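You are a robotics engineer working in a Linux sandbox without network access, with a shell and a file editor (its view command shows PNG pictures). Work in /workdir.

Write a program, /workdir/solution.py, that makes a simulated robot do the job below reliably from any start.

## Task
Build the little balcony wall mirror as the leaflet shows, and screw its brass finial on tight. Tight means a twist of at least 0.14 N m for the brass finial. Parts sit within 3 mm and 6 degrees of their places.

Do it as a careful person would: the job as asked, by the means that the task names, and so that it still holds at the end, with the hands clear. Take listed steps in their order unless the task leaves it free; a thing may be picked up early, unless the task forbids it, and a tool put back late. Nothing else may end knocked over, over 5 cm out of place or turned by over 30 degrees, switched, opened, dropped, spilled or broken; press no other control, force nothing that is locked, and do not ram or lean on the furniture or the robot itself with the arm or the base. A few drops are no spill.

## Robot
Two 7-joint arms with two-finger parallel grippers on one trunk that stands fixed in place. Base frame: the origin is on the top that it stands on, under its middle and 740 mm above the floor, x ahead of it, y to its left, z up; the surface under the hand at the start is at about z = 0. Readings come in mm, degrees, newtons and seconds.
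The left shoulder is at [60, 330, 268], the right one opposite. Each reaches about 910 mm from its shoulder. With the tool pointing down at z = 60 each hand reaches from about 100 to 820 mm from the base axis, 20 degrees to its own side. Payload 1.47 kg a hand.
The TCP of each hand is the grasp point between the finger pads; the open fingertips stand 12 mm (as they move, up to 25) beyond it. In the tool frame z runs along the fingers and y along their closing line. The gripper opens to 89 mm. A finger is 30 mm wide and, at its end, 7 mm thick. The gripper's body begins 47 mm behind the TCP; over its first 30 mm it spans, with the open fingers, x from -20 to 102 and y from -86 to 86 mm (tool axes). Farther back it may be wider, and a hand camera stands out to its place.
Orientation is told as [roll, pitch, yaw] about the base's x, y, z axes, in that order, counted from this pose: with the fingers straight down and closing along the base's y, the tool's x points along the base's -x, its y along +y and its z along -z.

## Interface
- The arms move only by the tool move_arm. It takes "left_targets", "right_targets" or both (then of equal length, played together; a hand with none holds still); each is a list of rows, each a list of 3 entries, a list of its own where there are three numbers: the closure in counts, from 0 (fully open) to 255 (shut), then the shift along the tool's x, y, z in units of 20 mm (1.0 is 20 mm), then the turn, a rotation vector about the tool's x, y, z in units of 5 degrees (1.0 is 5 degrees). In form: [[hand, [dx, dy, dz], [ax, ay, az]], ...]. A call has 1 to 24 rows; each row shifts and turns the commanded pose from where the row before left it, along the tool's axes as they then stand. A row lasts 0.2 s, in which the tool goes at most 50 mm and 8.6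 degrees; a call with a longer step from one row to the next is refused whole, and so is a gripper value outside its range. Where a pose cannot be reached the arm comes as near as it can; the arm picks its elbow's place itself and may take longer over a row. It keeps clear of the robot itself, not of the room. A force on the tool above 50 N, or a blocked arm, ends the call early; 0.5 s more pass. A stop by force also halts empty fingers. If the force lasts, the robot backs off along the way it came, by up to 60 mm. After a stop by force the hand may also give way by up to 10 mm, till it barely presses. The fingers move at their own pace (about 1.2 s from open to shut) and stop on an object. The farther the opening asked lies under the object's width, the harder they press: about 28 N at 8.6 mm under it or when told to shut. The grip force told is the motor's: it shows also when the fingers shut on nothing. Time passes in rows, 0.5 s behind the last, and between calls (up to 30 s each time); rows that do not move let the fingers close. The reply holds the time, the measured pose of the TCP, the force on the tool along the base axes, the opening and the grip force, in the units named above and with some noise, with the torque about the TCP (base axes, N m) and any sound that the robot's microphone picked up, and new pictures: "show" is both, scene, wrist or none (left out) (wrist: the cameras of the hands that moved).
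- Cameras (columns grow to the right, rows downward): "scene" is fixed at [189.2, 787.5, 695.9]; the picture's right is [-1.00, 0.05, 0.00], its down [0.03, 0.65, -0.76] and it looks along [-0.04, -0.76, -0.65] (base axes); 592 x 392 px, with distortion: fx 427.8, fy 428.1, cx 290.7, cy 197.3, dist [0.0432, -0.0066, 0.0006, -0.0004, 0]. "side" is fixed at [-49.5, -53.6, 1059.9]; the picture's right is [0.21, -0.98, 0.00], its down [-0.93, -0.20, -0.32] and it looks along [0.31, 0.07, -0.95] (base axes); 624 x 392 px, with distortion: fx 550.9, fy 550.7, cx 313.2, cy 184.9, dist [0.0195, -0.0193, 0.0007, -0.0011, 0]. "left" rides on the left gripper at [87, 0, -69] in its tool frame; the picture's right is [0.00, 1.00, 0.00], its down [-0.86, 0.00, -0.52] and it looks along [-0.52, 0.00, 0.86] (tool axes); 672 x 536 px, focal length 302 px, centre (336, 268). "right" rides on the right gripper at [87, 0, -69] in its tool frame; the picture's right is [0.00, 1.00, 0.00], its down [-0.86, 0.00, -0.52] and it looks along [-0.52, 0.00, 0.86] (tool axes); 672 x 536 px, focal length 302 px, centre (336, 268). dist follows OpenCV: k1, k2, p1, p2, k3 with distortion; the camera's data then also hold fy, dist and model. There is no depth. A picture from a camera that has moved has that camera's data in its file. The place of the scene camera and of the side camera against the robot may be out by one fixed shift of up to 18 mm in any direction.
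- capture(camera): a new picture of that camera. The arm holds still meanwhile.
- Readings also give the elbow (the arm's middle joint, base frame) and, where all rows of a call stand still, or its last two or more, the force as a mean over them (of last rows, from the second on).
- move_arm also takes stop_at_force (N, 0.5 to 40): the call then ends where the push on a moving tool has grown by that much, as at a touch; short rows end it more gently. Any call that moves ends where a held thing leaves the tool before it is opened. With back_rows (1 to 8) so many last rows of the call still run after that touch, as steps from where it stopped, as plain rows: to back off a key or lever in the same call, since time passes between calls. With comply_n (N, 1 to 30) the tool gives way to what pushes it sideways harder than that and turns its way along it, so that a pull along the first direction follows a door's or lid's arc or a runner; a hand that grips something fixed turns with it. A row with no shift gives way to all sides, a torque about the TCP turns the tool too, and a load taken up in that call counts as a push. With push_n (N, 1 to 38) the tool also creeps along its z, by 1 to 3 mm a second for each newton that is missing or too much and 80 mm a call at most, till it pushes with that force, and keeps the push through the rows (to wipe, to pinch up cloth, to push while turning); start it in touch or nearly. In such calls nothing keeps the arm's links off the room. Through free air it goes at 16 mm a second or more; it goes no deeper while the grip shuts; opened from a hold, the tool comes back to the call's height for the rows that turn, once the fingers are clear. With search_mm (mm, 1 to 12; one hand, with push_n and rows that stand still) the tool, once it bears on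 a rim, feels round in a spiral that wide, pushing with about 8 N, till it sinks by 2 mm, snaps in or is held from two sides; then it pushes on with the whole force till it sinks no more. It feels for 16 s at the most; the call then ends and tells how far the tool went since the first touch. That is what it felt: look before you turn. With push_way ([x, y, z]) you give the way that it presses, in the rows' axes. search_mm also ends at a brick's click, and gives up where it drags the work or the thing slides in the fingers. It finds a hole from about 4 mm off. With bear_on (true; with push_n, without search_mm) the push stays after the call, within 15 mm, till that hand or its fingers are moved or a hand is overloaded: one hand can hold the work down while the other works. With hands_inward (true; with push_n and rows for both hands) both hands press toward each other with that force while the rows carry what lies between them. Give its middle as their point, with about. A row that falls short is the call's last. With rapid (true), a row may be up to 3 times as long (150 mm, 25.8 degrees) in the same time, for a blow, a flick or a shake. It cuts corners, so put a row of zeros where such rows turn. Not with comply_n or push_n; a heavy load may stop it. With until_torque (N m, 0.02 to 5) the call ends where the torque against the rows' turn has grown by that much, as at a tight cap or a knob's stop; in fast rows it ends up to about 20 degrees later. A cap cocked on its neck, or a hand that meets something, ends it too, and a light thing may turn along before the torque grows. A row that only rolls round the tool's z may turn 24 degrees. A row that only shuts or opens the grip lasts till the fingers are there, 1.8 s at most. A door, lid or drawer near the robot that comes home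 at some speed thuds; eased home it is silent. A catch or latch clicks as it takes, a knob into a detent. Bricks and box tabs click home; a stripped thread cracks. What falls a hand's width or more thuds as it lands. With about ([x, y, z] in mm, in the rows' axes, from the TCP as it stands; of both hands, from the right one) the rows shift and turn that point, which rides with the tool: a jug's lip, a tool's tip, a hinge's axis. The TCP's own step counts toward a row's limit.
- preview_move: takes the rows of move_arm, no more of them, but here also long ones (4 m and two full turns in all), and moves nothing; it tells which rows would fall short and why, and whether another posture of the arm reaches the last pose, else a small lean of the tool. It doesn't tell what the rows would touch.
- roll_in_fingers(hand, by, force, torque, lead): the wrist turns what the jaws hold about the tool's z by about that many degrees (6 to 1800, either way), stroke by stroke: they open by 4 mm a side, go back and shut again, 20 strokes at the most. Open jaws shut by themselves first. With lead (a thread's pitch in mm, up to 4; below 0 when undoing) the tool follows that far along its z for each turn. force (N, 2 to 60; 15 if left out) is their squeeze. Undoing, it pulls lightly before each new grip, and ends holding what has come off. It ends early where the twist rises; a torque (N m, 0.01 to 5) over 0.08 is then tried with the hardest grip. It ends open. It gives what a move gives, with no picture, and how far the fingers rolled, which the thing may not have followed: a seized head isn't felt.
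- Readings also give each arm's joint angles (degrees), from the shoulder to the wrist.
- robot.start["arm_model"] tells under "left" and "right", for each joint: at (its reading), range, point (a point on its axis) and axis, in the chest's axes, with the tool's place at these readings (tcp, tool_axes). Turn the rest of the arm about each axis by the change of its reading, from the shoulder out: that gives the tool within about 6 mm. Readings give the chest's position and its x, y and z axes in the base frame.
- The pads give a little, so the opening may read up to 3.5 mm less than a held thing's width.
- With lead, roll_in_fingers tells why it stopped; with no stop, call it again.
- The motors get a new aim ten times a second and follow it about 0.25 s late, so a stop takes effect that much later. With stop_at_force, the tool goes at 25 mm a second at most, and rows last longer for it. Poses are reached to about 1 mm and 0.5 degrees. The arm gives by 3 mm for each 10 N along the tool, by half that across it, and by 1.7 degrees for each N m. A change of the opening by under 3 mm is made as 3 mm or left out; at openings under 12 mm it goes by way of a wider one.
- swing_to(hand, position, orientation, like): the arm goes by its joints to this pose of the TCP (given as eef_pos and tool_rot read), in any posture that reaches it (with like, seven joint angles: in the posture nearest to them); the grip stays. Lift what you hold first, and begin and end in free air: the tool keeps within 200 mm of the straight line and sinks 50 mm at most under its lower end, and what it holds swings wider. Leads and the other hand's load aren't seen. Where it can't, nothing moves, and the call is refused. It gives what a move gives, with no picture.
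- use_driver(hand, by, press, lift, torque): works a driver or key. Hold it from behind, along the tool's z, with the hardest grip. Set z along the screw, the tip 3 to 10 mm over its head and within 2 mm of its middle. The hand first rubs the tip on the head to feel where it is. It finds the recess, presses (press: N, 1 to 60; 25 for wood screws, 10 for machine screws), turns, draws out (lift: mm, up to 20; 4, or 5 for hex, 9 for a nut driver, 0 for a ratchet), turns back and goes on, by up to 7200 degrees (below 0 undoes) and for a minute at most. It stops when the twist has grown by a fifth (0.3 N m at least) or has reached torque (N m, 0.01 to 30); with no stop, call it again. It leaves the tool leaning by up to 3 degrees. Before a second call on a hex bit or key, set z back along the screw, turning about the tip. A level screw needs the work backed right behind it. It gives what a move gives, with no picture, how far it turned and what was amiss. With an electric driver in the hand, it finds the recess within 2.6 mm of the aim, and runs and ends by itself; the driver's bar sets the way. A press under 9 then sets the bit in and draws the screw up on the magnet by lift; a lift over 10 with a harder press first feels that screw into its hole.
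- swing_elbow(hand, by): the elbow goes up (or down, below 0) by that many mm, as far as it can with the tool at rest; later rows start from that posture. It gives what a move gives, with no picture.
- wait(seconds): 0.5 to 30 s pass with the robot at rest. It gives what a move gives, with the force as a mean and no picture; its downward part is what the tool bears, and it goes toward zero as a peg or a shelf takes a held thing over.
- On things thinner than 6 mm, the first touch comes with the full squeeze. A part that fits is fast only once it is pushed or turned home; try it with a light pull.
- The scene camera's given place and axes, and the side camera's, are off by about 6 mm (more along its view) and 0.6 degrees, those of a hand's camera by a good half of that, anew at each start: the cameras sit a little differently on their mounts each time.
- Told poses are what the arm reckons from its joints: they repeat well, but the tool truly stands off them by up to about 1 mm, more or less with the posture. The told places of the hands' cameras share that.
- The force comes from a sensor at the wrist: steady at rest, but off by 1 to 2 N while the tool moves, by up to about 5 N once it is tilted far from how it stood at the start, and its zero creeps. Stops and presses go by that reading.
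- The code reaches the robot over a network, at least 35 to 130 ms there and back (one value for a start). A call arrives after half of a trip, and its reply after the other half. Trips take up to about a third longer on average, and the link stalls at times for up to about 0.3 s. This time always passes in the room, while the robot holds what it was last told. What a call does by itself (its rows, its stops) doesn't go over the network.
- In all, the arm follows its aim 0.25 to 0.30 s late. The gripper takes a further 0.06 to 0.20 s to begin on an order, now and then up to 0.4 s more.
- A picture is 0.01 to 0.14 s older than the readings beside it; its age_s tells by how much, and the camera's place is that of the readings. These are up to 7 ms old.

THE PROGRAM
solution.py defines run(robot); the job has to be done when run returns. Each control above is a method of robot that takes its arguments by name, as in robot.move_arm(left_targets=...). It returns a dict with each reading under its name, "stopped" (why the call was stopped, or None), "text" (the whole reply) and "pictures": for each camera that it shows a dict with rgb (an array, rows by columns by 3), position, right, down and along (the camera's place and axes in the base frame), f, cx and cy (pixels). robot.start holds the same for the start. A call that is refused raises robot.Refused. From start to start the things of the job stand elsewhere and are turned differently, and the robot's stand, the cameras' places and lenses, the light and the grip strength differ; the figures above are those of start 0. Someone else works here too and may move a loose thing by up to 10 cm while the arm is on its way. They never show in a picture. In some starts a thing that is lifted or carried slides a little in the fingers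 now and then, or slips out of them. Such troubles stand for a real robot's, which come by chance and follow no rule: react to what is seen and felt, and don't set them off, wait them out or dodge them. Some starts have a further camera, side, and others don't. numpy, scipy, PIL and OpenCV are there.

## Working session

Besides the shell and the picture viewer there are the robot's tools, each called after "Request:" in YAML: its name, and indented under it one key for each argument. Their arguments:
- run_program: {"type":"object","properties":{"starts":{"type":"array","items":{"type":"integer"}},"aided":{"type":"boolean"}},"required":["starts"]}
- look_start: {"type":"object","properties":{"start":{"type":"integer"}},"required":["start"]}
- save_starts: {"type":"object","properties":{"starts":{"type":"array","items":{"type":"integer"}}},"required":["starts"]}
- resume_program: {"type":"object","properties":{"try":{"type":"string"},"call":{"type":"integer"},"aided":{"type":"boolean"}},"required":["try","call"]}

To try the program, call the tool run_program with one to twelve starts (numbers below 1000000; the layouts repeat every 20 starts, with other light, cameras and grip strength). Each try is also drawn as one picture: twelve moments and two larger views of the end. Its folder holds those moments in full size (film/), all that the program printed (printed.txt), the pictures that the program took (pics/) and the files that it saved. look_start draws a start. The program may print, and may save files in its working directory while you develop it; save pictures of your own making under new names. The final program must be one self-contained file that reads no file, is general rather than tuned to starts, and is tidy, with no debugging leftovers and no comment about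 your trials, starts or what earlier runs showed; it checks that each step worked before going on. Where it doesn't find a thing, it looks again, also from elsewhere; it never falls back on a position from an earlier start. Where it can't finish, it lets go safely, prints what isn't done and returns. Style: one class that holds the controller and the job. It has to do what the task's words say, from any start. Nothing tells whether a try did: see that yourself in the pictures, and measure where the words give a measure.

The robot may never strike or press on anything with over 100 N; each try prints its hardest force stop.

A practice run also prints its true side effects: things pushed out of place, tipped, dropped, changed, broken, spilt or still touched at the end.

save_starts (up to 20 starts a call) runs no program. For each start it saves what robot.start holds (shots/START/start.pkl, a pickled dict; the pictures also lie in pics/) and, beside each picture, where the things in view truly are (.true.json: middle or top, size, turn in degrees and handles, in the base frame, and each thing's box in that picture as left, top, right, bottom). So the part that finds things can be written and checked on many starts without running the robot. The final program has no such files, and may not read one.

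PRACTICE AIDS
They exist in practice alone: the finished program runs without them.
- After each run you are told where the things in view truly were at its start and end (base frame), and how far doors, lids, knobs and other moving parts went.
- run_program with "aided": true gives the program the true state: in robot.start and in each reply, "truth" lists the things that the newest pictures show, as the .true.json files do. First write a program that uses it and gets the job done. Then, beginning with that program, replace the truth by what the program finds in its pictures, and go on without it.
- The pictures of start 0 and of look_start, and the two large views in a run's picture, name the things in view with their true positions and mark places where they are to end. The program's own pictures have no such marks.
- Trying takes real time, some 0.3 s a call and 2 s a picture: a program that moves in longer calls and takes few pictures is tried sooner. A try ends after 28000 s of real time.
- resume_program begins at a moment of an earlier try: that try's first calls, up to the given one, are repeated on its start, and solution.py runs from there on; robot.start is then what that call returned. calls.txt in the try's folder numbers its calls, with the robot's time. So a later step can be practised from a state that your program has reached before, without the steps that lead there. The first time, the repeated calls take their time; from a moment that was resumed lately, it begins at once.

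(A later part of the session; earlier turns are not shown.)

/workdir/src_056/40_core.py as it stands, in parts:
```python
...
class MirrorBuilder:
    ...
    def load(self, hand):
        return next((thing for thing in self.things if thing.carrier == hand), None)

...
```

```bash
cd /workdir && ls runs/056_start110/pics | wc -l; ls runs/056_start110/pics | head -8; grep -n capture runs/056_start110/calls.txt | awk '{print NR": "$0}' | sed -n '70,130p' | tr '\n' ';'; echo; cat mont.py; cat runs/056_start110/pics/$(ls runs/056_start110/pics | grep json | tail -1)
```

```text
278
000_left.json
000_left.png
000_right.json
000_right.png
000_scene.json
000_scene.png
000_side.json
000_side.png
70: 407:407 431.7 s capture;71: 424:424 447.2 s capture;72: 427:427 449.3 s capture;73: 445:445 471.9 s capture;74: 462:462 487.6 s capture;75: 479:479 507.0 s capture;76: 496:496 523.3 s capture;77: 513:513 542.1 s capture;78: 530:530 559.6 s capture;79: 547:547 578.2 s capture;80: 564:564 595.5 s capture;81: 582:582 619.2 s capture;82: 599:599 635.3 s capture;83: 616:616 654.0 s capture;84: 633:633 669.6 s capture;85: 650:650 688.2 s capture;86: 667:667 704.0 s capture;87: 684:684 723.5 s capture;88: 701:701 740.5 s capture;89: 718:718 759.2 s capture;90: 735:735 774.5 s capture;91: 753:753 796.9 s capture;92: 770:770 813.3 s capture;93: 787:787 831.5 s capture;94: 804:804 847.8 s capture;95: 821:821 867.3 s capture;96: 838:838 883.6 s capture;97: 855:855 902.9 s capture;98: 872:872 918.6 s capture;99: 889:889 937.1 s capture;100: 906:906 954.5 s capture;101: 924:924 976.8 s capture;102: 941:941 994.3 s capture;103: 958:958 1013.2 s capture;104: 975:975 1029.9 s capture;105: 992:992 1048.6 s capture;106: 1009:1009 1064.4 s capture;107: 1026:1026 1084.2 s capture;108: 1043:1043 1100.3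 s capture;109: 1060:1060 1118.5 s capture;110: 1077:1077 1134.2 s capture;111: 1095:1095 1156.9 s capture;112: 1112:1112 1173.2 s capture;113: 1129:1129 1192.7 s capture;114: 1132:1132 1194.9 s capture;115: 1139:1139 1202.3 s capture;116: 1140:1140 1202.5 s capture;117: 1153:1153 1226.1 s capture;118: 1158:1158 1233.0 s capture;119: 1162:1162 1238.1 s capture;120: 1178:1178 1249.4 s capture;121: 1181:1181 1251.2 s capture;122: 1188:1188 1259.4 s capture;123: 1193:1193 1262.5 s capture;124: 1196:1196 1266.0 s capture;125: 1226:1226 1300.0 s capture;126: 1248:1248 1328.2 s capture;127: 1270:1270 1356.3 s capture;128: 1292:1292 1384.6 s capture;129: 1314:1314 1412.9 s capture;130: 1336:1336 1441.0 s capture;
import pickle,cv2,numpy as np,sys
def mont(starts,cam,out,cols=3):
    ims=[]
    for s in starts:
        d=pickle.load(open(f'shots/{s}/start.pkl','rb'))
        im=np.zeros((400,640,3),np.uint8) if cam in('scene','side') else np.zeros((536,672,3),np.uint8)
        a=d['pictures'][cam]['rgb'][:im.shape[0],:im.shape[1],::-1]
        im[:a.shape[0],:a.shape[1]]=a
        cv2.putText(im,str(s),(5,25),0,0.9,(0,0,255),2)
        ims.append(im)
    while len(ims)%cols: ims.append(np.zeros_like(ims[0]))
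    cv2.imwrite(out,np.vstack([np.hstack(ims[i:i+cols]) for i in range(0,len(ims),cols)]))
mont(range(0,9),'scene','pics/m_scene0.png')
mont(range(9,20),'scene','pics/m_scene1.png')
{"position": [136.5, -182.3, 239.2], "right": [-0.9689, 0.2475, -0.0019], "down": [0.2441, 0.9565, 0.1599], "along": [0.0413, 0.1545, -0.9872], "f": 302.4, "cx": 336.0, "cy": 268.0, "age_s": 0.045}
```

View /workdir/runs/056_start109/film.png

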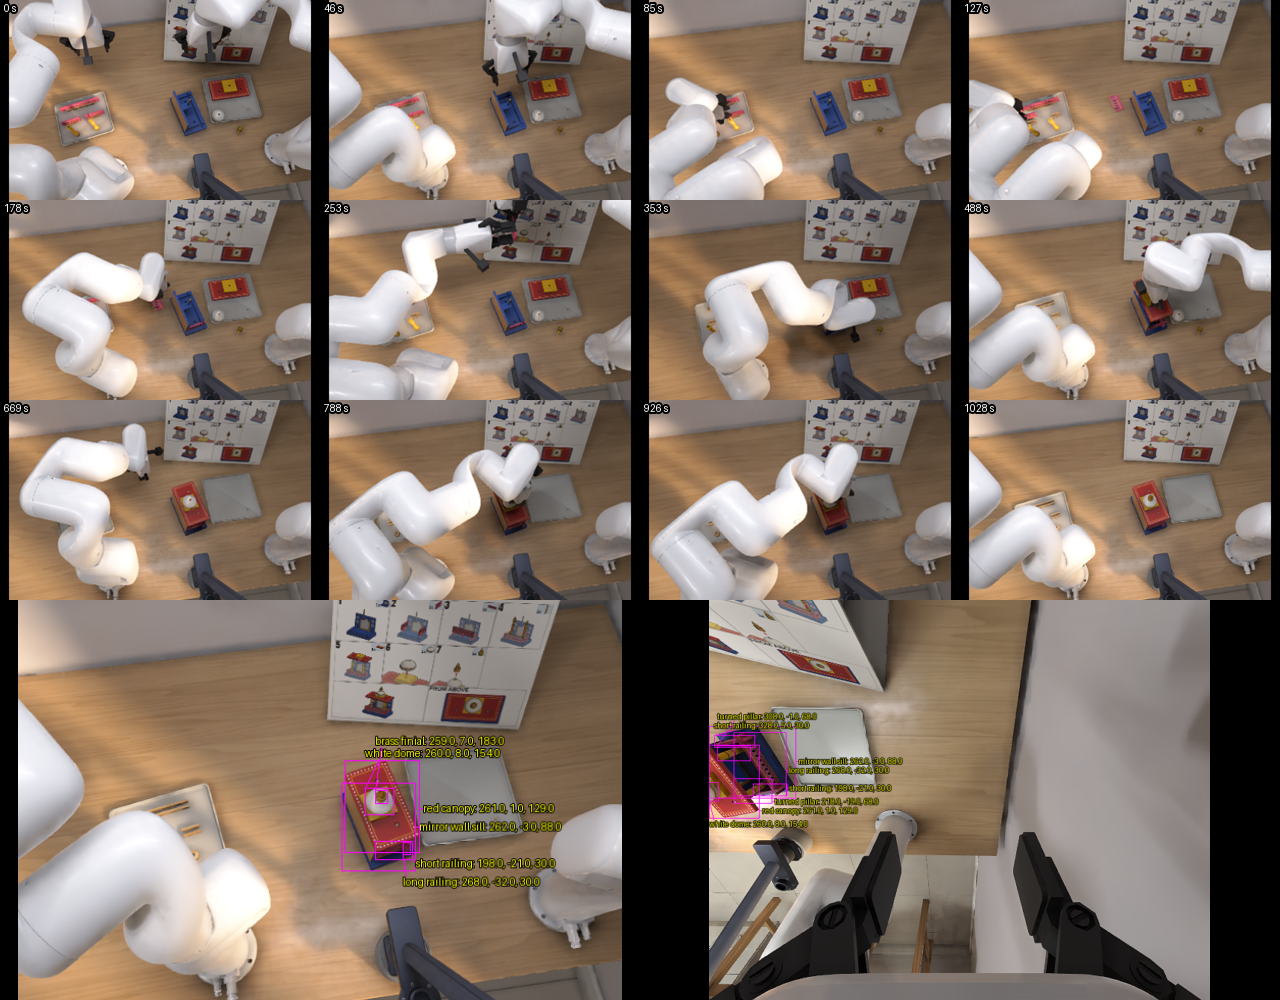

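```bash
cd /workdir && ls runs/056_start110/pics | grep png | sed -n '72,122p' | tr '\n' ' '; python3 - <<'E'
import glob,json,cv2,numpy as np
fs=sorted(f for f in glob.glob('runs/056_start110/pics/*.png') if not f.split('/')[-1].startswith('000'))
print(len(fs))
for i,f in enumerate(fs):
    if 66<=i<=120:
        j=json.load(open(f[:-4]+'.json')); print(i+1,f.split('/')[-1],j['position'],j['along'])
sel=[fs[i-1] for i in (71,72,73,74,75,76,112,113,114)]
ims=[]
for f in sel:
    im=cv2.imread(f); cv2.putText(im,f.split('/')[-1],(5,25),0,0.9,(0,0,255),2); ims.append(cv2.resize(im,None,fx=0.75,fy=0.75,interpolation=cv2.INTER_AREA))
cv2.imwrite('pics/m110.png',np.vstack([np.hstack(ims[i:i+3]) for i in range(0,9,3)]))
E
sed -n '424,465p' runs/056_start110/calls.txt | tr '\n' ';'
```

```text
234_left.png 243_right.png 252_left.png 255_left.png 268_left.png 272_left.png 282_left.png 285_left.png 292_left.png 298_left.png 301_left.png 305_left.png 309_left.png 318_left.png 321_left.png 328_left.png 333_left.png 336_left.png 341_left.png 345_left.png 357_right.png 360_right.png 367_right.png 372_right.png 376_right.png 381_right.png 385_right.png 394_right.png 397_right.png 404_right.png 410_right.png 413_right.png 419_right.png 423_right.png 444_left.png 447_left.png 465_left.png 468_left.png 487_left.png 504_left.png 522_left.png 540_left.png 557_left.png 575_left.png 592_left.png 610_left.png 629_left.png 646_left.png 664_left.png 681_left.png 699_left.png 135
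67 221_left.png [343.6, -96.0, 152.4] [-0.3358, 0.5622, -0.7558]
68 234_left.png [344.9, -96.3, 109.3] [-0.337, 0.556, -0.7598]
69 243_right.png [349.2, -77.8, 392.5] [0.0019, 0.9711, -0.2388]
70 252_left.png [341.1, -91.6, 220.7] [-0.3141, 0.5095, -0.8011]
71 255_left.png [340.7, -90.2, 157.7] [-0.3108, 0.5142, -0.7994]
72 268_left.png [342.1, -93.1, 112.4] [-0.309, 0.5172, -0.7982]
73 272_left.png [341.1, -91.9, 198.2] [-0.3041, 0.5122, -0.8032]
74 282_left.png [290.8, 428.3, 300.2] [-0.3663, -0.3657, -0.8556]
75 285_left.png [290.6, 427.0, 230.4] [-0.368, -0.3652, -0.8551]
76 292_left.png [292.3, 423.3, 249.5] [-0.378, -0.3487, -0.8576]
77 298_left.png [370.6, -34.2, 271.0] [-0.528, -0.0014, -0.8493]
78 301_left.png [368.7, -36.5, 207.7] [-0.5232, -0.0005, -0.8523]
79 305_left.png [367.9, -35.2, 190.2] [-0.5228, -0.0097, -0.8524]
80 309_left.png [367.4, -35.5, 276.1] [-0.5164, -0.0062, -0.8563]
81 318_left.png [319.2, 330.7, 299.7] [-0.442, -0.2639, -0.8573]
82 321_left.png [325.5, 322.1, 230.4] [-0.479, -0.2061, -0.8532]
83 328_left.png [323.2, 322.3, 249.8] [-0.4685, -0.2089, -0.8585]
84 333_left.png [277.0, 117.9, 272.9] [-0.2454, -0.457, -0.8549]
85 336_left.png [276.9, 118.2, 209.4] [-0.2494, -0.4547, -0.855]
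86 341_left.png [276.1, 117.9, 191.7] [-0.2456, -0.4585, -0.8541]
87 345_left.png [275.8, 118.9, 276.4] [-0.2428, -0.4619, -0.8531]
88 357_right.png [269.8, -250.6, 217.8] [0.514, 0.0005, -0.8578]
89 360_right.png [269.1, -248.2, 126.6] [0.5163, 0.0015, -0.8564]
90 367_right.png [268.6, -249.4, 167.2] [0.517, 0.0016, -0.856]
91 372_right.png [249.1, -2.7, 348.1] [-0.4433, -0.2683, -0.8553]
92 376_right.png [320.1, 38.7, 286.0] [-0.4461, -0.2659, -0.8546]
93 381_right.png [318.6, 37.4, 221.3] [-0.4482, -0.2564, -0.8564]
94 385_right.png [317.3, 36.9, 306.5] [-0.4449, -0.2521, -0.8593]
95 394_right.png [335.4, -173.2, 209.1] [-0.4793, -0.1802, -0.8589]
96 397_right.png [333.5, -174.2, 130.1] [-0.4891, -0.1845, -0.8525]
97 404_right.png [334.1, -173.2, 159.1] [-0.487, -0.1843, -0.8538]
98 410_right.png [328.5, 18.4, 339.6] [-0.5114, -0.1416, -0.8477]
99 413_right.png [329.3, 18.3, 277.2] [-0.5052, -0.1455, -0.8506]
100 419_right.png [327.4, 17.3, 234.2] [-0.5021, -0.1365, -0.854]
101 423_right.png [327.5, 16.8, 319.0] [-0.5037, -0.1371, -0.8529]
102 444_left.png [205.2, -97.3, 186.4] [-0.2458, -0.677, -0.6938]
103 447_left.png [206.8, -98.6, 103.5] [-0.2669, -0.6737, -0.6892]
104 465_left.png [127.2, -178.7, 239.6] [0.0545, 0.1494, -0.9872]
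105 468_left.png [136.5, -177.3, 161.7] [0.0432, 0.1556, -0.9869]
106 487_left.png [177.0, -31.0, 207.0] [-0.1444, -0.4996, -0.8541]
107 504_left.png [134.2, -183.0, 239.1] [0.0427, 0.1593, -0.9863]
108 522_left.png [175.2, -32.3, 207.9] [-0.1318, -0.4933, -0.8599]
109 540_left.png [134.0, -180.9, 238.9] [0.0451, 0.1539, -0.9871]
110 557_left.png [175.3, -31.6, 208.0] [-0.1374, -0.4953, -0.8578]
111 575_left.png [135.8, -182.9, 239.7] [0.0391, 0.155, -0.9872]
112 592_left.png [174.8, -32.6, 207.4] [-0.1315, -0.4975, -0.8575]
113 610_left.png [134.7, -182.2, 238.8] [0.0399, 0.1554, -0.987]
114 629_left.png [175.0, -31.7, 208.2] [-0.1326, -0.4982, -0.8569]
115 646_left.png [133.4, -183.0, 239.3] [0.0455, 0.1565, -0.9867]
116 664_left.png [176.9, -32.7, 207.4] [-0.1401, -0.4982, -0.8557]
117 681_left.png [134.7, -183.0, 238.8] [0.041, 0.1562, -0.9869]
118 699_left.png [174.1, -32.7, 208.7] [-0.1334, -0.4934, -0.8595]
119 716_left.png [135.2, -182.8, 239.0] [0.0394, 0.1541, -0.9872]
120 734_left.png [175.1, -32.7, 208.1] [-0.1354, -0.4952, -0.8582]
121 751_left.png [134.6, -181.6, 239.7] [0.0468, 0.1544, -0.9869]
424 447.2 s capture;425 447.8 s preview_move;426 449.2 s move_arm;427 449.3 s capture;428 453.2 s preview_move;429 454.2 s move_arm;430 456.9 s swing_to;431 459.5 s swing_to;432 459.6 s preview_move;433 459.7 s preview_move;434 459.8 s preview_move;435 459.9 s preview_move;436 462.2 s preview_move;437 462.2 s preview_move;438 462.3 s preview_move;439 462.4 s preview_move;440 464.0 s move_arm;441 464.2 s preview_move;442 467.6 s swing_to;443 470.2 s swing_to;444 471.8 s move_arm;445 471.9 s capture;446 474.4 s preview_move;447 475.2 s move_arm;448 477.8 s swing_to;449 480.6 s swing_to;450 480.6 s preview_move;451 480.7 s preview_move;452 480.8 s preview_move;453 480.9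 s preview_move;454 482.5 s preview_move;455 482.6 s preview_move;456 482.7 s preview_move;457 482.8 s preview_move;458 483.6 s move_arm;459 483.8 s preview_move;460 485.7 s swing_to;461 487.6 s swing_to;462 487.6 s capture;463 491.6 s preview_move;464 494.4 s swing_to;465 496.4 s swing_to;
```

View /workdir/pics/m110.png

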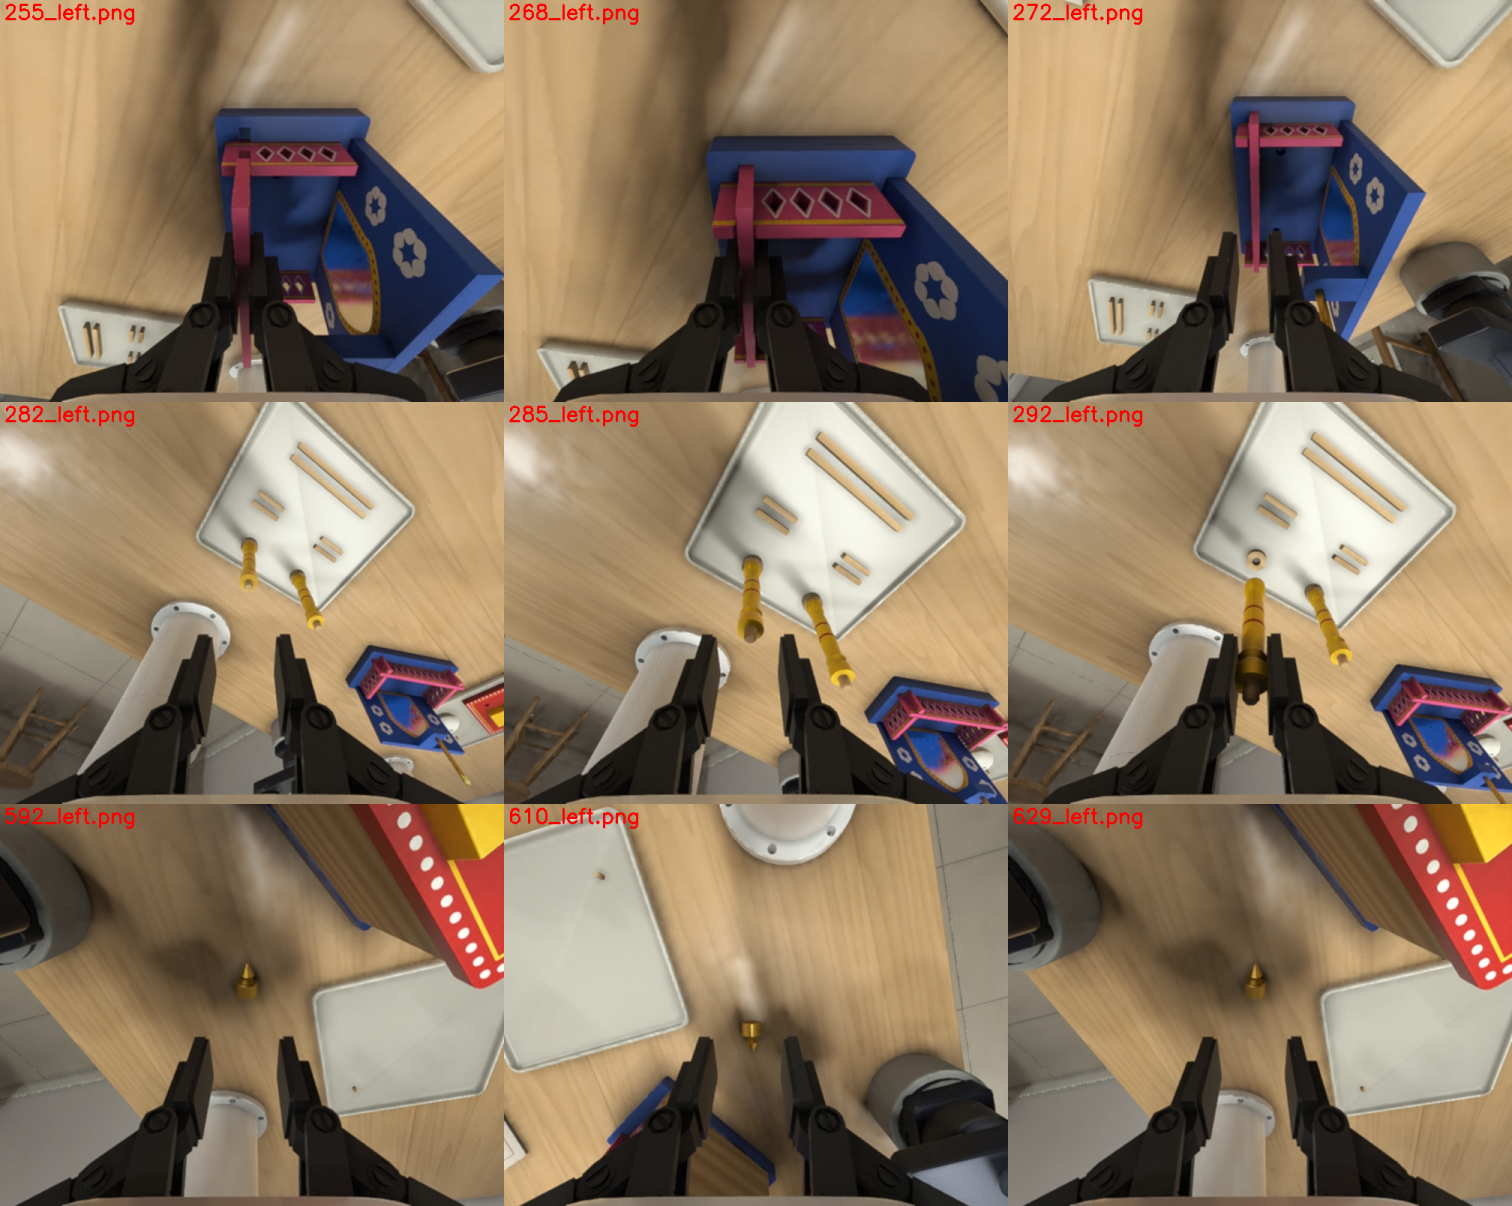

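```bash
cd /workdir && cat src/60_handle.py src/40_core.py
```

```text
    # ------------------------------------------------------------ choosing where to take hold

    def awkwardness(self, hand, tool, gaps, obstacles, least):
        """The cost of coming straight down to this pose; infinite where the least room or the reach is lacking."""
        arm, room = self.arms[hand], 10.0
        for gap, rise in [(gap, 0) for gap in gaps] + [(max(gaps), rise) for rise in (8, 18, 35, 70, 130)]:
            points, margins = hand_cloud(gap)
            room = clearance(carry(tool, points) + UP * rise, margins, obstacles, room)
            if room < least:
                return np.inf
        angles = descent(arm, tool, 110)
        if angles is None or self.barred(hand, tool) or self.arm_room(hand, angles) < 5:
            return np.inf
        cramp = max(0, 30 - np.abs(arm.limits.T - angles).min())
        stretch = max(0, norm((carry(tool, (0, 0, -300)) - arm.points[0])[:2]) - 500)
        return 20 / (max(room, 0) + 1) - 1.8 + cramp / 12 + stretch / 60

    def preview(self, hand, poses):
        rows = [self.row(hand, a, b) for a, b in zip([self.tool(hand)] + poses, poses)]
        return self.call("preview_move", **{hand + "_targets": rows})["text"]

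    def follows(self, hand, poses):
        """Asks the robot whether the hand gets straight from where it is through all these poses."""
        return "every row is in reach" in self.preview(hand, poses)

    def reaches(self, hand, tool):
        """Asks the robot whether the hand gets there in any posture."""
        text = self.preview(hand, [tool])
        return "every row is in reach" in text or "another posture of the arm reaches" in text

    def first_in_reach(self, hand, options):
        """The first option that the robot itself says it can reach, and also the pose on the way there."""
        for option in options:
            self.park(OTHER[hand])
            poses = option.tool, option.via
            if not self.barred(hand, option.tool) and all(self.reaches(hand, pose) for pose in poses):
                return option
            self.out_of_reach[hand].append((option.tool, 4))
        return None

    def ranked(self, hand, options, gaps, obstacles, least, slack=1.5):
        """Yields those of the options, each with a tool pose and a cost, that have room, the cheapest first."""
        def rated(option):
            option.cost += self.awkwardness(hand, option.tool, gaps, obstacles, least)
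            return [option] if option.cost < np.inf else []

        return cheapest_first(options, rated, slack)

    def screwing_arc(self, hand, tool, centre):
        """How far the hand has room to turn on about the upright through the centre."""
        points, margins = hand_cloud(FINIAL_GRIP.width + 20)
        obstacles = self.berth(hand) + self.stand() + self.room(25)
        most = int(min(STROKE, roll_left(self.arms[hand], tool) - 20))
        return next((angle - 20 for angle in range(0, most + 1, 20) if clearance(
            carry(spun(tool, centre, angle), points), margins, obstacles, 21) < 20), most)

    def seatings(self, hand, step, thing, hold, width, least=1.5):
        """Yields the ways to bring a part that lies so in the hand to its seat; best is to face the sill's front."""
        seat, options, (points, margins) = self.sill.pose @ step.seat, [], hand_cloud(width)
        above = carry(shifted(seat, UP * (step.entry + 70)), SHAPES[step.kind].points)
        for turn in likenesses(step.kind) if clearance(above, LOAD_BERTH, self.berth(hand)) > least + 3 else ():
            tool = seat @ turn @ inverse(hold)
            facing = np.cos(np.radians(heading_of(tool) - bearing(self.sill.pose[:3, 1])))
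            blind = step.kind in PAIRS + RAILINGS and facing < -0.5
            tipped = tool @ wedge(step.kind, hold)[0]
            arc = self.screwing_arc(hand, tool, seat[:3, 3]) if step.kind == "finial" else STROKE
            if arc >= 60 and clearance(carry(tipped, points), margins, self.berth(hand) + self.stand(), 5) > least:
                options.append(Record(tool=tool, via=tipped, seat=step.seat @ turn, arc=arc,
                                      cost=1 - facing + 3 * blind + (STROKE - arc) / 20))
        return self.ranked(hand, options, (width, width + 10), self.obstacles(hand, thing), least)

    def free_spots(self, hand, thing):
        """The places on the table or in a tray that are most open and easiest to reach, each with a cost."""
        spots = np.array([(x, y, self.floor_at((x, y))) for x in range(160, 561, 20)
                          for y in range(self.table_end + 220, 561, 20)])
        boxes = [(inverse(pose), box) for pose, solids in self.clutter(thing) for box in solids]
        low, high = (np.min([distance(carry(back, spots + UP * z), box) for back, box in boxes], axis=0).clip(0, 140)
                     for z in (6, 110))
        stretch = np.abs(norm((spots - self.arms[hand].points[0])[:, :2], axis=1) - 350)
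        haul = norm(spots - self.place_of(thing)[:3, 3], axis=1) + np.abs(spots[:, 1])
        costs = (280 - low - high) / 40 + stretch / 50 + haul / 300 + 99 * ((low < 50) | (high < 75))
        chosen = []
        for i in np.argsort(costs):
            if len(chosen) < 6 and costs[i] < 99 and all(norm(spots[i] - spot) > 70 for _, spot in chosen):
                chosen.append((costs[i], spots[i]))
        return chosen

    def landings(self, hand, thing, spots, dearest, hold, width):
        """Yields the ways to put down a part that lies so in the hand: upright, else lying, else to topple."""
        model, options = SHAPES[thing.kind], []
        upright = np.degrees(np.arctan2(hold[0, 2], -hold[2, 2]))
        lying = upright - np.copysign(90, upright)
        for lean in {lying, *(np.clip(upright, -most, most) for most in (0, 30, STEEPEST))}:
            tool = tool_pose((0, 0, 0), 0, lean)
            tilt, foot = tilt_of(tool @ hold), carry(tool @ hold, model.points)[:, 2].min()
            lowest = min((carry(tool, points)[:, 2] - margins).min()
                         for points, margins in map(hand_cloud, (width, width + 10)))
            fall = max(0, foot - lowest + 0.6)
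            tool = shifted(tool, np.r_[-carry(tool @ hold, model.middle)[:2], fall - foot])
            price = 10 * fall + (tilt / 15 if tilt < STANDS[thing.kind] else LYING if abs(tilt - 90) < 3 else TOPPLING)
            if abs(lean) <= STEEPEST and price < dearest:
                options += [Record(tool=frame(spot, yaw=heading) @ tool, via=frame(spot + UP * 80, yaw=heading) @ tool,
                                   cost=cost + price) for cost, spot in spots for heading in range(0, 360, 30)]
        return self.ranked(hand, options, (width, width + 10), self.obstacles(hand, thing), 0.5, np.inf)

    def plans(self, hand, step, thing, dearest=None):
        """Yields the ways to take the thing and seat it, or else to put it down at less than the dearest price."""
        obstacles, own = self.obstacles(hand, thing), self.solids_of([thing])
        slant = 0.5 if SHAPES[thing.kind].period else 0.1
        sequel = (functools.partial(self.seatings, hand, step, thing) if dearest is None else
                  functools.partial(self.landings, hand, thing, self.free_spots(hand, thing), dearest))

        def worked_out(choice):
            gap = choice.width + 16
            tools = [thing.pose @ turn @ choice.tool for turn in likenesses(thing.kind)]
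            options = [Record(tool=tool, cost=choice.cost + tilt_of(tool @ FINGERS_DOWN) / 30)
                       for tool in tools if abs(tool[2, 1]) < slant and tool[2, 2] < -0.4]
            if not options or clearance(carry(options[0].tool, hand_cloud(gap)[0]), 0.0, own) < 3:
                return []
            options = best_of(self.ranked(hand, options, (choice.width, gap), obstacles, 0.7), 6)
            sequels = best_of(sequel(inverse(choice.tool), choice.width), 3) if options else []
            return [Record(hand=hand, tool=option.tool, via=shifted(option.tool, UP * 110), grasp=choice,
                           sequels=sequels, cost=option.cost + sequels[0].cost) for option in options if sequels]

        return cheapest_first((GRASPS if dearest is None else SPARE_GRASPS)[thing.kind], worked_out, 4.0)

    def leads_on(self, hand, step, pose):
        """Whether a part put down in this pose can be taken again to be seated, or from lying to be stood up."""
        thing = Record(kind=step.kind, pose=self.settled(step.kind, pose), carrier=None)
        prices = (None,) if tilt_of(thing.pose) < 45 else (None, LYING)
        return any(next(self.plans(side, step, thing, price), None) for side in (hand, OTHER[hand]) for price in prices)

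    def plan_grasp(self, hand, step, thing, dearest):
        return next((plan for plan in self.plans(hand, step, thing, dearest)
                     if self.first_in_reach(hand, plan.sequels) and self.first_in_reach(hand, [plan])), None)

    def draws(self, hand, finial):
        """Yields the ways to come down in the open and reach in over the table to pinch the finial."""
        middle, options = carry(finial.pose, (0, 0, 12)), []
        obstacles, (points, margins) = self.obstacles(hand, finial), hand_cloud(AROUND_FINIAL)
        for heading, lean, short, length in itertools.product(range(0, 360, 15), (-60, -45, -30, 30, 45, 60),
                                                              (0, 7), (90, 50)):
            back = carry(frame(yaw=heading), (np.sign(lean), 0, 0))
            inner, spot = pinch(middle + short * back, self.floor_at(middle), heading, lean), middle + length * back
            room = clearance(spot[None], 0.0, self.scenery(finial) + self.stand(), 90)
            if spot[0] > 20:
                options.append(Record(tool=shifted(inner, length * back), via=inner,
                                      cost=abs(lean) / 30 + short - room / 10))
        return (option for option in self.ranked(hand, options, (20, AROUND_FINIAL), obstacles, 0.7) if all(
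            clearance(carry(pose, points), margins, obstacles, 2) > 1 for pose in line(option.via, option.tool)))

    def drags(self, hand, railing):
        """Yields the ways to set the shut fingers on the railing and drag it to where it has room."""
        model, clutter, obstacles = SHAPES[railing.kind], self.clutter(railing), self.obstacles(hand, railing)
        body, options = carry(railing.pose, model.points), []
        for way, length in itertools.product(range(0, 360, 15), (60, 100, 150)):
            shift = carry(frame(yaw=way), (length, 0, 0))
            flat = self.settled(railing.kind, shifted(railing.pose, shift))
            room = clearance(carry(flat, model.points), 0.0, clutter, 50)
            if room > 5 and in_workspace(flat[:3, 3] - (80, 0, 0)) and all(
                    clearance(body + 3 * UP + share * shift, 0.0, clutter, 1) > 0 for share in np.linspace(0.1, 1, 10)):
                for heading, aside in itertools.product(range(0, 360, 30), (0, -0.5, 0.5)):
                    contact = carry(railing.pose, model.middle + (aside * model.hull[:, 0].max(), 0, 0))
                    tool = tool_pose(contact + UP * (fingertip(0) + 4), heading)
                    askew = abs(tool[:3, 0] @ railing.pose[:3, 1]) + abs(aside)
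                    options.append(Record(tool=tool, via=shifted(tool, shift), cost=length / 30 - room / 8 + 5 * askew))
        points, margins = hand_cloud(0)
        return (option for option in self.ranked(hand, options, (0,), obstacles, 0.7) if all(
            clearance(carry(pose, points), margins, obstacles, 2) > 1 for pose in line(option.via, option.tool)))

    def choose(self, step, thing):
        """The plan for taking the thing, and whether its grasp serves to seat it. The nearer hand is asked first."""
        for dearest, good in ((None, 8), (TOPPLING if step.kind == "finial" else np.inf, 16)):
            plans = []
            for hand in sorted(SIDES, key=lambda hand: -SIDES[hand] * thing.pose[1, 3]):
                if not any(plan.cost < good for plan in plans):
                    plans += filter(None, [self.plan_grasp(hand, step, thing, dearest)])
            if plans:
                return best_of(plans)[0], dearest is None
        self.out_of_reach = {hand: [] for hand in SIDES}
        try:
            if step.kind == "finial":
                self.draw_out(thing)
            elif step.kind in RAILINGS and tilt_of(thing.pose) > 45:
                self.drag_out(thing)
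        finally:
            self.lose(thing)
        raise RuntimeError(f"there is no way to take the {step.kind} as it lies")

# ---------------------------------------------------------------- the job

TABLE, BACK_WALL = solid(1500, 1500, (-100, 0)), solid((690, 900), 1500, (0, 900))
UNSEEN = [solid((120, 700), 900, (0, 180)), solid((470, 700), 900, (0, 270))]
TRUNK = [rod(50, (0, 75)), solid((-68, 78), 33, (75, 120)), solid((-60, 25), 25, (0, 900))]
COLUMN = [rod(64, (0, 25)), rod(52, (0, 200)), rod(72, (200, 345))]

# Each hand keeps this far from the other arm's shoulder; its TCP and its load keep farther off by so much.
BERTH = [rod(122, (205, 330)), rod(100, (170, 365))]
TCP_BERTH, LOAD_BERTH = 52, 28

# Shares of a contour that match the picture: enough to confirm a thing that is known to be there,
# to believe in a thing, and to stop looking for a better one.
GLIMPSED, TRUSTED, SURE = 0.3, 0.5, 0.7
FOUND = 1.05

# From how many pixels across a picture may overrule an earlier one.
CLOSE = {"canopy": 65, "long railing": 32, "short railing": 25, "pillar": 32, "dome": 32, "finial": 25}


class MirrorBuilder:
    """Moves both arms, keeps track of the things on the table and builds the mirror."""

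    def __init__(self, robot):
        self.robot = robot
        self.readings = dict(robot.start)
        self.arms = {hand: arm_chain(robot.start, hand) for hand in SIDES}
        self.mounts = {hand: None for hand in SIDES}
        self.closures = {hand: 0 for hand in SIDES}
        self.casts = {hand: [] for hand in SIDES}
        self.out_of_reach = {hand: [] for hand in SIDES}
        self.aim = None
        self.table_end = int(min(-600, carry(self.tool("right"), hand_cloud(89)[0])[:, 1].min() - 30))
        self.things = []
        self.memory = []
        self.upset = {"finial"}
        self.dropped = None
        self.steps_done = 0

    # ------------------------------------------------------------ readings and plain moves

    def call(self, control, **arguments):
        reply = getattr(self.robot, control)(**arguments)
        self.readings.update(reply)
        return reply

    def tool(self, hand):
        return frame(self.readings[hand + "_eef_pos"], *self.readings[hand + "_tool_rot"]) @ FINGERS_DOWN

    def angles(self, hand):
        return np.array(self.readings[hand + "_joint angles"], float)

    def gap(self, hand):
        return min(max(self.readings[hand + "_finger_gap"], 0.0), 89.0)

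    def row(self, hand, start, goal):
        step = untwist(inverse(start) @ goal)
        return [self.closures[hand], (step[:3] / 20).tolist(), (step[3:] / 5).tolist()]

    def rows(self, hand, goal, step, turn=8.0):
        start = self.tool(hand)
        length, angle = apart(start, goal)
        count = int(max(length / step, angle / turn) + 1)
        poses = [between(start, goal, i / count) for i in range(count + 1)]
        return [self.row(hand, a, b) for a, b in zip(poses, poses[1:])]

    def play(self, hand, rows, **options):
        """Tells whether all rows ran."""
        for first in range(0, len(rows), 24):
            reply = self.call("move_arm", **{hand + "_targets": rows[first:first + 24]}, **options)
            if "out of reach" in reply["text"]:
                raise self.dead_end(hand, "falls short")
            if reply["stopped"]:
                return False
        return True

    def move(self, hand, goal, step=25.0, **options):
        """Goes straight to the goal. After a push the arm's own aim may be off, so it gets a second go."""
        for _ in range(2):
            if self.play(hand, self.rows(hand, goal, step), **options) and apart(self.tool(hand), goal)[0] < 3:
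                return
            if self.readings["stopped"]:
                break
        raise self.dead_end(hand, "is stopped on its way")

    def dead_end(self, hand, what):
        """The setback of not getting there; the pose that the hand was bound for is not tried again."""
        self.out_of_reach[hand].append((self.aim, 8))
        return RuntimeError(f"the {hand} hand {what}")

    def barred(self, hand, tool):
        return any(max(apart(tool, pose)) < radius for pose, radius in self.out_of_reach[hand])

    def set_gap(self, hand, gap):
        self.closures[hand] = int(np.clip(round(255 * (1 - gap / 88.9)), 0, 255))
        self.play(hand, [[self.closures[hand], [0, 0, 0], [0, 0, 0]]])

    # ------------------------------------------------------------ room to move

    def load(self, hand):
        return next((thing for thing in self.things if thing.carrier == hand), None)

    def stand(self):
        return [(np.eye(4), TRUNK)] + [(frame(arm.points[0] * (1, 1, 0)), COLUMN) for arm in self.arms.values()]

    def robot_parts(self, hand):
        """The stand and the other arm."""
        other = OTHER[hand]
        gripper = self.tool(other), sum(gripper_solids(self.gap(other)), [])
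        return self.stand() + [gripper] + limbs(self.arms[other], self.angles(other))

    def solids_of(self, things):
        return [(self.place_of(thing), SHAPES[thing.kind].solids) for thing in things]

    def berth(self, hand):
        return [(frame(self.arms[OTHER[hand]].points[0] * (1, 1, 0)), BERTH)]

    def room(self, margin=0.0):
        """The table and the walls, and until the leaflet is found all the space that things may take up."""
        solids = [TABLE, BACK_WALL, solid(1500, (-1500, self.table_end), (0, 900))]
        return [(frame((-margin, margin, 0)), solids if self.loose("leaflet") else solids + UNSEEN)]

    def scenery(self, without=None):
        return self.solids_of(thing for thing in self.things if thing is not without and thing.carrier not in SIDES)

    def clutter(self, without):
        """The stand and the things on the table, but for the floors of the trays."""
        floors = [SHAPES[kind].solids[0] for kind in TRAYS]
        return [(pose, [box for box in solids if not any(box is floor for floor in floors)])
                for pose, solids in self.scenery(without) + self.stand()]

    def obstacles(self, hand, without=None):
        """What is in the hand's way once the other arm is parked."""
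        return self.room(25) + self.scenery(without) + self.berth(hand) + self.stand()

    def arm_room(self, hand, angles):
        """How far forearm and wrist keep from the room and the things in it."""
        points = arm_at(self.arms[hand], angles)[1]
        return clearance(np.linspace(points[3], points[5], 12), 60.0, self.room() + self.scenery())

    def place_of(self, thing):
        """A thing's pose is kept in the frame of its carrier: a hand, the sill or none."""
        if thing.carrier in SIDES:
            return self.tool(thing.carrier) @ thing.pose
        return self.sill.pose @ thing.pose if thing.carrier else thing.pose

    def loose(self, kind):
        return [thing for thing in self.things if thing.kind == kind and thing.carrier is None]

    @property
    def sill(self):
        return self.loose("sill")[0]

    def free(self, hand, tools, room, robot_room=3.0, walls=True):
        """Whether the hand and its load have that room from the scenery, and from the robot, at all these poses."""
        points, margins = hand_cloud(round(self.gap(hand)))
        load = self.load(hand)
        held = carry(load.pose, SHAPES[load.kind].points) if load else np.zeros((0, 3))
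        body = np.vstack([points, held]), np.pad(margins, (0, len(held)))
        tips = np.vstack([(0, 0, 0), held]), np.r_[TCP_BERTH, np.full(len(held), LOAD_BERTH)]
        demands = ((*tips, self.berth(hand), robot_room), (*body, self.scenery() + walls * self.room(), room),
                   (*body, self.berth(hand) + self.robot_parts(hand), robot_room))
        return all(clearance(carry(tool, cloud), extra, obstacles, least + 1) > least
                   for first in (2, 0, 1, 3) for tool in tools[first::4] for cloud, extra, obstacles, least in demands)

    def gate(self, hand, pose, angles, height, ahead):
        """The pose raised to that height and moved ahead (below 0: toward the shoulder), if the line to it is free."""
        arm = self.arms[hand]
        way = 0 if ahead > 0 else bearing(pose[:3, 3] - arm.points[0])
        gate = shifted(pose, carry(frame(yaw=way), (ahead, 0, max(0, height - pose[2, 3]))))
        joints = joints_for(arm, gate, angles)
        if joints is not None and joints_for(arm, pose, joints) is not None:
            if self.free(hand, line(pose, gate)[1:], 10 if ahead else -20, -3, walls=False):
                return Record(pose=gate, joints=joints)
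        return None

    def route(self, hand, goal, lowest):
        """The lowest height at which the arm can swing over all that is in the way, and the swing's two ends."""
        start = self.tool(hand)
        leave = functools.lru_cache(None)(functools.partial(self.gate, hand, start, self.angles(hand)))
        arrive = functools.lru_cache(None)(functools.partial(self.gate, hand, goal, None))
        allowed = functools.lru_cache(None)(lambda *way: self.follows(hand, line(start, leave(*way).pose)[::-2][::-1]))
        heights, aheads = range(max(lowest, int(min(start[2, 3], goal[2, 3]))), 600, 25), (0, 60, 130, -80, -180)
        ways = sorted(itertools.product(heights, aheads, aheads), key=lambda way: np.abs(way) @ (1, 3, 3))
        for height, out, back in ways:
            first, last = leave(height, out), arrive(height, back)
            if first and last:
                sweep = np.linspace(first.joints, last.joints, int(np.abs(last.joints - first.joints).max() / 4) + 8)
                if self.free(hand, [arm_at(self.arms[hand], angles)[0] for angles in sweep], 20):
                    rooms = [self.arm_room(hand, angles) for angles in sweep]
                    if min(rooms) > min(rooms[0], rooms[-1], 15) - 5 and allowed(height, out):
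                        return height, first, last
        raise self.dead_end(hand, "finds no free way")

    def travel(self, hand, aim, offset=(0, 0, 0)):
        """Goes to the aim, or that far off it: straight if that is near; else rises, swings across and comes down."""
        self.aim, goal = aim, shifted(aim, offset)
        length, angle = apart(self.tool(hand), goal)
        if length < 150 and angle < 35 and joints_for(self.arms[hand], goal, self.angles(hand)) is not None:
            if self.free(hand, line(self.tool(hand), goal), 10):
                return self.move(hand, goal)
        height = -50
        for _ in range(4):
            height, first, last = self.route(hand, goal, height + 50)
            if apart(self.tool(hand), first.pose)[0] > 2:
                self.move(hand, first.pose)
            if self.swing(hand, self.angles(hand), last.joints, last.pose):
                return self.move(hand, goal) if apart(last.pose, goal)[0] > 2 else None
        raise self.dead_end(hand, "is refused every way")

    def swing(self, hand, first, last, goal, splits=2):
        """Goes by the joints, and tells whether it got there.

        The robot would leave a wide arc for a way of its own, so that is gone in halves, as is a refused swing.
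        """
        middle = (first + last) / 2
        start, *arc, end = (arm_at(self.arms[hand], angles)[0] for angles in np.linspace(first, last, 9))
        chord = np.linspace(start[:3, 3], end[:3, 3], 50)
        if all(norm(chord - pose[:3, 3], axis=1).min() < 120 and pose[2, 3] > chord[:, 2].min() - 30 for pose in arc):
            turn = Rotation.from_matrix((goal @ FINGERS_DOWN)[:3, :3]).as_euler("xyz", degrees=True)
            try:
                if self.call("swing_to", hand=hand, position=goal[:3, 3].tolist(), orientation=turn.tolist(),
                             like=last.tolist())["stopped"]:
                    raise self.dead_end(hand, "is stopped on its way")
                return True
            except self.robot.Refused:
                splits -= 1
        return (splits >= 0 and self.swing(hand, first, middle, arc[3], splits)
                and self.swing(hand, middle, last, goal, splits))

    def park(self, hand):
        goal = tool_pose((400, max(SIDES[hand] * 560, self.table_end + 140), 480), 180)
        if apart(self.tool(hand), goal)[0] > 10:
            self.travel(hand, goal)
```

```bash
cd /workdir && cat dev/lib2.py; sed -n 1,40p dev/t82.py; sed -n 28,75p src/38_plan.py; grep -n "def likenesses" -A12 src/*.py; grep -n "POSTURES" -A8 src/20_shapes.py | head -40
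```

```text
import glob,pickle,sys,time
exec(compile(''.join(open(f).read() for f in sorted(glob.glob('/workdir/src/*.py'))),'all_src','exec'))
exec('def overlay'+open('/workdir/dev/lib.py').read().split('def overlay')[1].split('def loadview')[0])
np.set_printoptions(precision=2,suppress=True,linewidth=170)
def runviews(run,only=None):
    run=glob.glob('/workdir/runs/'+run)[0]
    V=pickle.load(open(run+'/views.pkl','rb')); out={}
    F=sorted((f for f in glob.glob(run+'/pics/*.png') if not f.split('/')[-1].startswith('000')),key=lambda f:int(f.split('/')[-1].split('_')[0]))
    if len(F)!=len(V): print('count mismatch',len(F),len(V))
    for (n,d),f in zip(V.items(),F[-len(V):] if len(F)>len(V) else F):
        if only is not None and n not in only: continue
        im=cv2.imread(f)
        if im is None: continue
        rgb=im[...,::-1]
        out[n]=Record(**d,rgb=rgb,n=n,image=cv2.GaussianBlur(np.float32(rgb*d['gains']),(0,0),0.6),run=run.split('/')[-1])
    return out
def builder(v,state='before'):
    st=pickle.load(open('/workdir/shots/0/start.pkl','rb'))
    b=MirrorBuilder(Record(start=st)); b.readings.update(getattr(v,'readings',{}))
    if not hasattr(v,'readings'):
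        o=OTHER[v.hand]; b.readings[o+'_eef_pos']=[300,SIDES[o]*480,440]; b.readings[o+'_joint angles']=joints_for(b.arms[o],tool_pose((300,SIDES[o]*480,440),180))
    if state:
        L=getattr(v,state,v.before)
        sill=[p for k,p,c,t in L if k=='sill']
        for k,p,c,t in L:
            b.things.append(Record(kind=k,pose=inverse(v.tool)@p if c in SIDES else inverse(sill[0])@p if c else p,carrier=c,trust=t,lead=0.0))
    return b
def show(b,v,things,size=(480,400),label='',**k):
    return overlay(v,[(b.shape_of(t.kind),b.place_of(t),b.blockers(v,[t])) for t in things],size,label,**k)
exec(open('/workdir/dev/lib2.py').read())
CASES={'0':('054_start0','short railing',1,(162,165,240)),'5':('054_start5','short railing',1,(309,341)),'5a':('054_start5','short railing',0,(104,112)),'4':('054_start4','long railing',2,(267,299)),'6':('054_start6','pillar',4,(247,260,300,642)),'9':('054_start9','pillar',3,(278,296,318))}
ims=[]
for c in sys.argv[1:]:
  run,kind,step,ns=CASES[c]; V=runviews(run)
  name={'pillar':'turned pillar'}.get(kind,kind)
  for n in ns:
    n=min(V,key=lambda k:abs(k-n)); v=V[n]; b=builder(v); b.things=[t for t in b.things if t.kind!=kind or t.carrier=='sill']
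    b.things=[t for t in b.things if t.carrier!='sill']+[t for t in b.things if t.carrier=='sill'][:step]
    for t in b.things: t.close=True
    b.upset.add(kind); b.dropped=kind; b.table_end=-700; b.steps_done=step
    t0=time.process_time(); b.review(v,[f for f in FAMILIES if kind in f]); print('==',run,n,'%.1fs'%(time.process_time()-t0),v.camera[:3,3].round())
    for t in b.loose(kind):
        pts=surface(SHAPES[kind].solids,400.); c=carry(t.pose,(pts.min(0)+pts.max(0))/2); x=min((x for x in v.truth if x['name']==name),key=lambda x:norm(c-x['centre']))
        print(' m%.2f e%s tilt %.0f/%s'%(t.trust,(c-x['centre']).round(),tilt_of(t.pose),x.get('tilt')),x['centre'])
        ims.append(show(b,v,[t],(380,380),'%s %d'%(run,n)))
        for h in SIDES:
            o=[]
            for d in (None,TOPPLING):
                p=next(b.plans(h,STEPS[step],t,d),None); o.append(p and '%.1f %s %s'%(p.cost,p.grasp.tool[:3,3].round(),p.tool[2,:3]))
            p=next(b.drags(h,t),None) if kind in RAILINGS else None; print('   ',h,o,'drag',p and (round(p.cost,1),(p.via-p.tool)[:3,3]))
while len(ims)%5: ims.append(ims[0]*0)
cv2.imwrite('pics/a.png',np.vstack([np.hstack(ims[i:i+5]) for i in range(0,len(ims),5)]))
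            for x in places for end in (-1, 1) for roll in (-90, 90) for bite in (1.8, 1.0, 0.0)]


def round_grasps(width, height, bites, leans):
    """Leaning fingers take the part near their lower corner."""
    return [grasp(width, (0, 0, height), 0, lean, bite, -np.sign(lean) * aside, SHALLOW * (bites[0] - bite) + aside / 5)
            for lean in leans for bite in bites for aside in ((0, 5, 10) if lean else (0,))]


GRASPS = {
    "short railing": railing_grasps((0, -10, -16, -19, -22, -25), (0, 180)),
    "long railing": railing_grasps((0, -20, 20, -32, 32, -43, 43), (0,)),
    "pillar": [grasp(17, (0, 0, 104), 0, lean, 16 if abs(lean) < 30 else 7) for lean in range(-30, 91, 10)],
    "canopy": [grasp(54, (0, 0, 16), heading, 0, 4.5, cost=cost)
               for heading, cost in ((90, 0), (270, 1), (0, 3), (180, 3))],
    "dome": round_grasps(50, 8, (5, 3.5), range(-30, 41, 10)) + [grasp(50, (0, 0, 8), 0, 0, -2, cost=20)],
    "finial": round_grasps(20, 7, (5,), (0,)),
}

# On its stud the finial is held higher, so that the fingertips do not rub on the dome.
FINIAL_GRIP = grasp(20, (0, 0, 7), 0, 0, 3)

# Grasps that serve only to bring a part to a better place. The finial is taken across at any angle, or by its ends.
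SPARE_GRASPS = {
    **GRASPS,
    "short railing": GRASPS["short railing"] + railing_grasps((-31, 16, 31), (0, 180)) + edge_grasps((8, 25, 31)),
    "long railing": GRASPS["long railing"] + railing_grasps((-72, 72), (0,)) + edge_grasps((8, 30, 45, 70)),
    "pillar": GRASPS["pillar"] + [grasp(width, (0, 0, z), 0, lean, bite, cost=SHALLOW * (8 - bite))
                                  for width, z in ((17, 14), (14, 40), (14, 78), (17, 104))
                                  for lean in range(60, 121, 15) for bite in (7, 3)],
    "finial": [grasp(20, (0, 0, 7), 0, lean, bite, aside, SHALLOW * (7.5 - bite))
               for lean in range(-135, 136, 15) for aside in (0, -10, 10) for bite in (7.5, 5.5, 3.5)]
    + [grasp(32, (0, 0, 16), 0, 0, bite, aside, 8 + SHALLOW * (7.5 - bite), roll)
       for aside in (0, -10, 10) for roll in (-90, 90) for bite in (7.5, 4.5)],
}

# The opening at which the fingers pass the finial however it lies.
AROUND_FINIAL = 50

# The angles by which a part may have swung between the pads.
SWINGS = range(-90, 91, 10)

# The most that the hand can lean near the table.
STEEPEST = 62

# Let go with less than this tilt, a part comes to stand on the table.
STANDS = {"short railing": 45, "long railing": 30, "pillar": 2, "canopy": 3, "dome": 15, "finial": 31}

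src/20_shapes.py:239:def likenesses(kind):
src/20_shapes.py-240-    """The turns about its own z after which a thing looks the same."""
src/20_shapes.py-241-    return [frame(yaw=angle) for angle in range(0, 360, SHAPES[kind].period or 15)]
src/20_shapes.py-242-
src/20_shapes.py-243-
src/20_shapes.py-244-def fingertip(gap):
src/20_shapes.py-245-    """How far the fingertips stand beyond the TCP."""
src/20_shapes.py-246-    return np.sqrt(55.0 ** 2 - (gap / 2 - 8.9) ** 2) - 30.0
src/20_shapes.py-247-
src/20_shapes.py-248-
src/20_shapes.py-249-def gripper_solids(gap):
src/20_shapes.py-250-    """Fingers, links and the front of the body, then the rest of the hand, in the tool's frame."""
src/20_shapes.py-251-    tip, half = fingertip(gap), gap / 2
222:POSTURES = {kind: [frame()] for kind in SHAPES}
223:POSTURES["leaflet"] = [frame((0, 0, 5.5), roll=60)]
224:POSTURES["pillar"] = [frame((0, 0, 2)), frame((0, 0, 8.5), pitch=90)]
225:POSTURES["finial"] += [frame((0, 0, 10.1), pitch=90), frame((0, 0, 14.4), pitch=112)]
226:POSTURES["long railing"] += [frame((0, 0, 3), roll=90)]
227:POSTURES["short railing"] += [frame((0, 0, 3), roll=roll) for roll in (90, -90)]
228-
229-# The leaflet faces the robot; all else may be turned any way.
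230-HEADINGS = {"leaflet": range(-140, -39, 5)}
231-
232-
233-def with_riders(model, riders):
234-    hull = np.vstack([model.hull] + [carry(seat, rider.hull) for seat, rider in riders])
235-    return Record(**{**vars(model), "riders": riders, "hull": hull})
```

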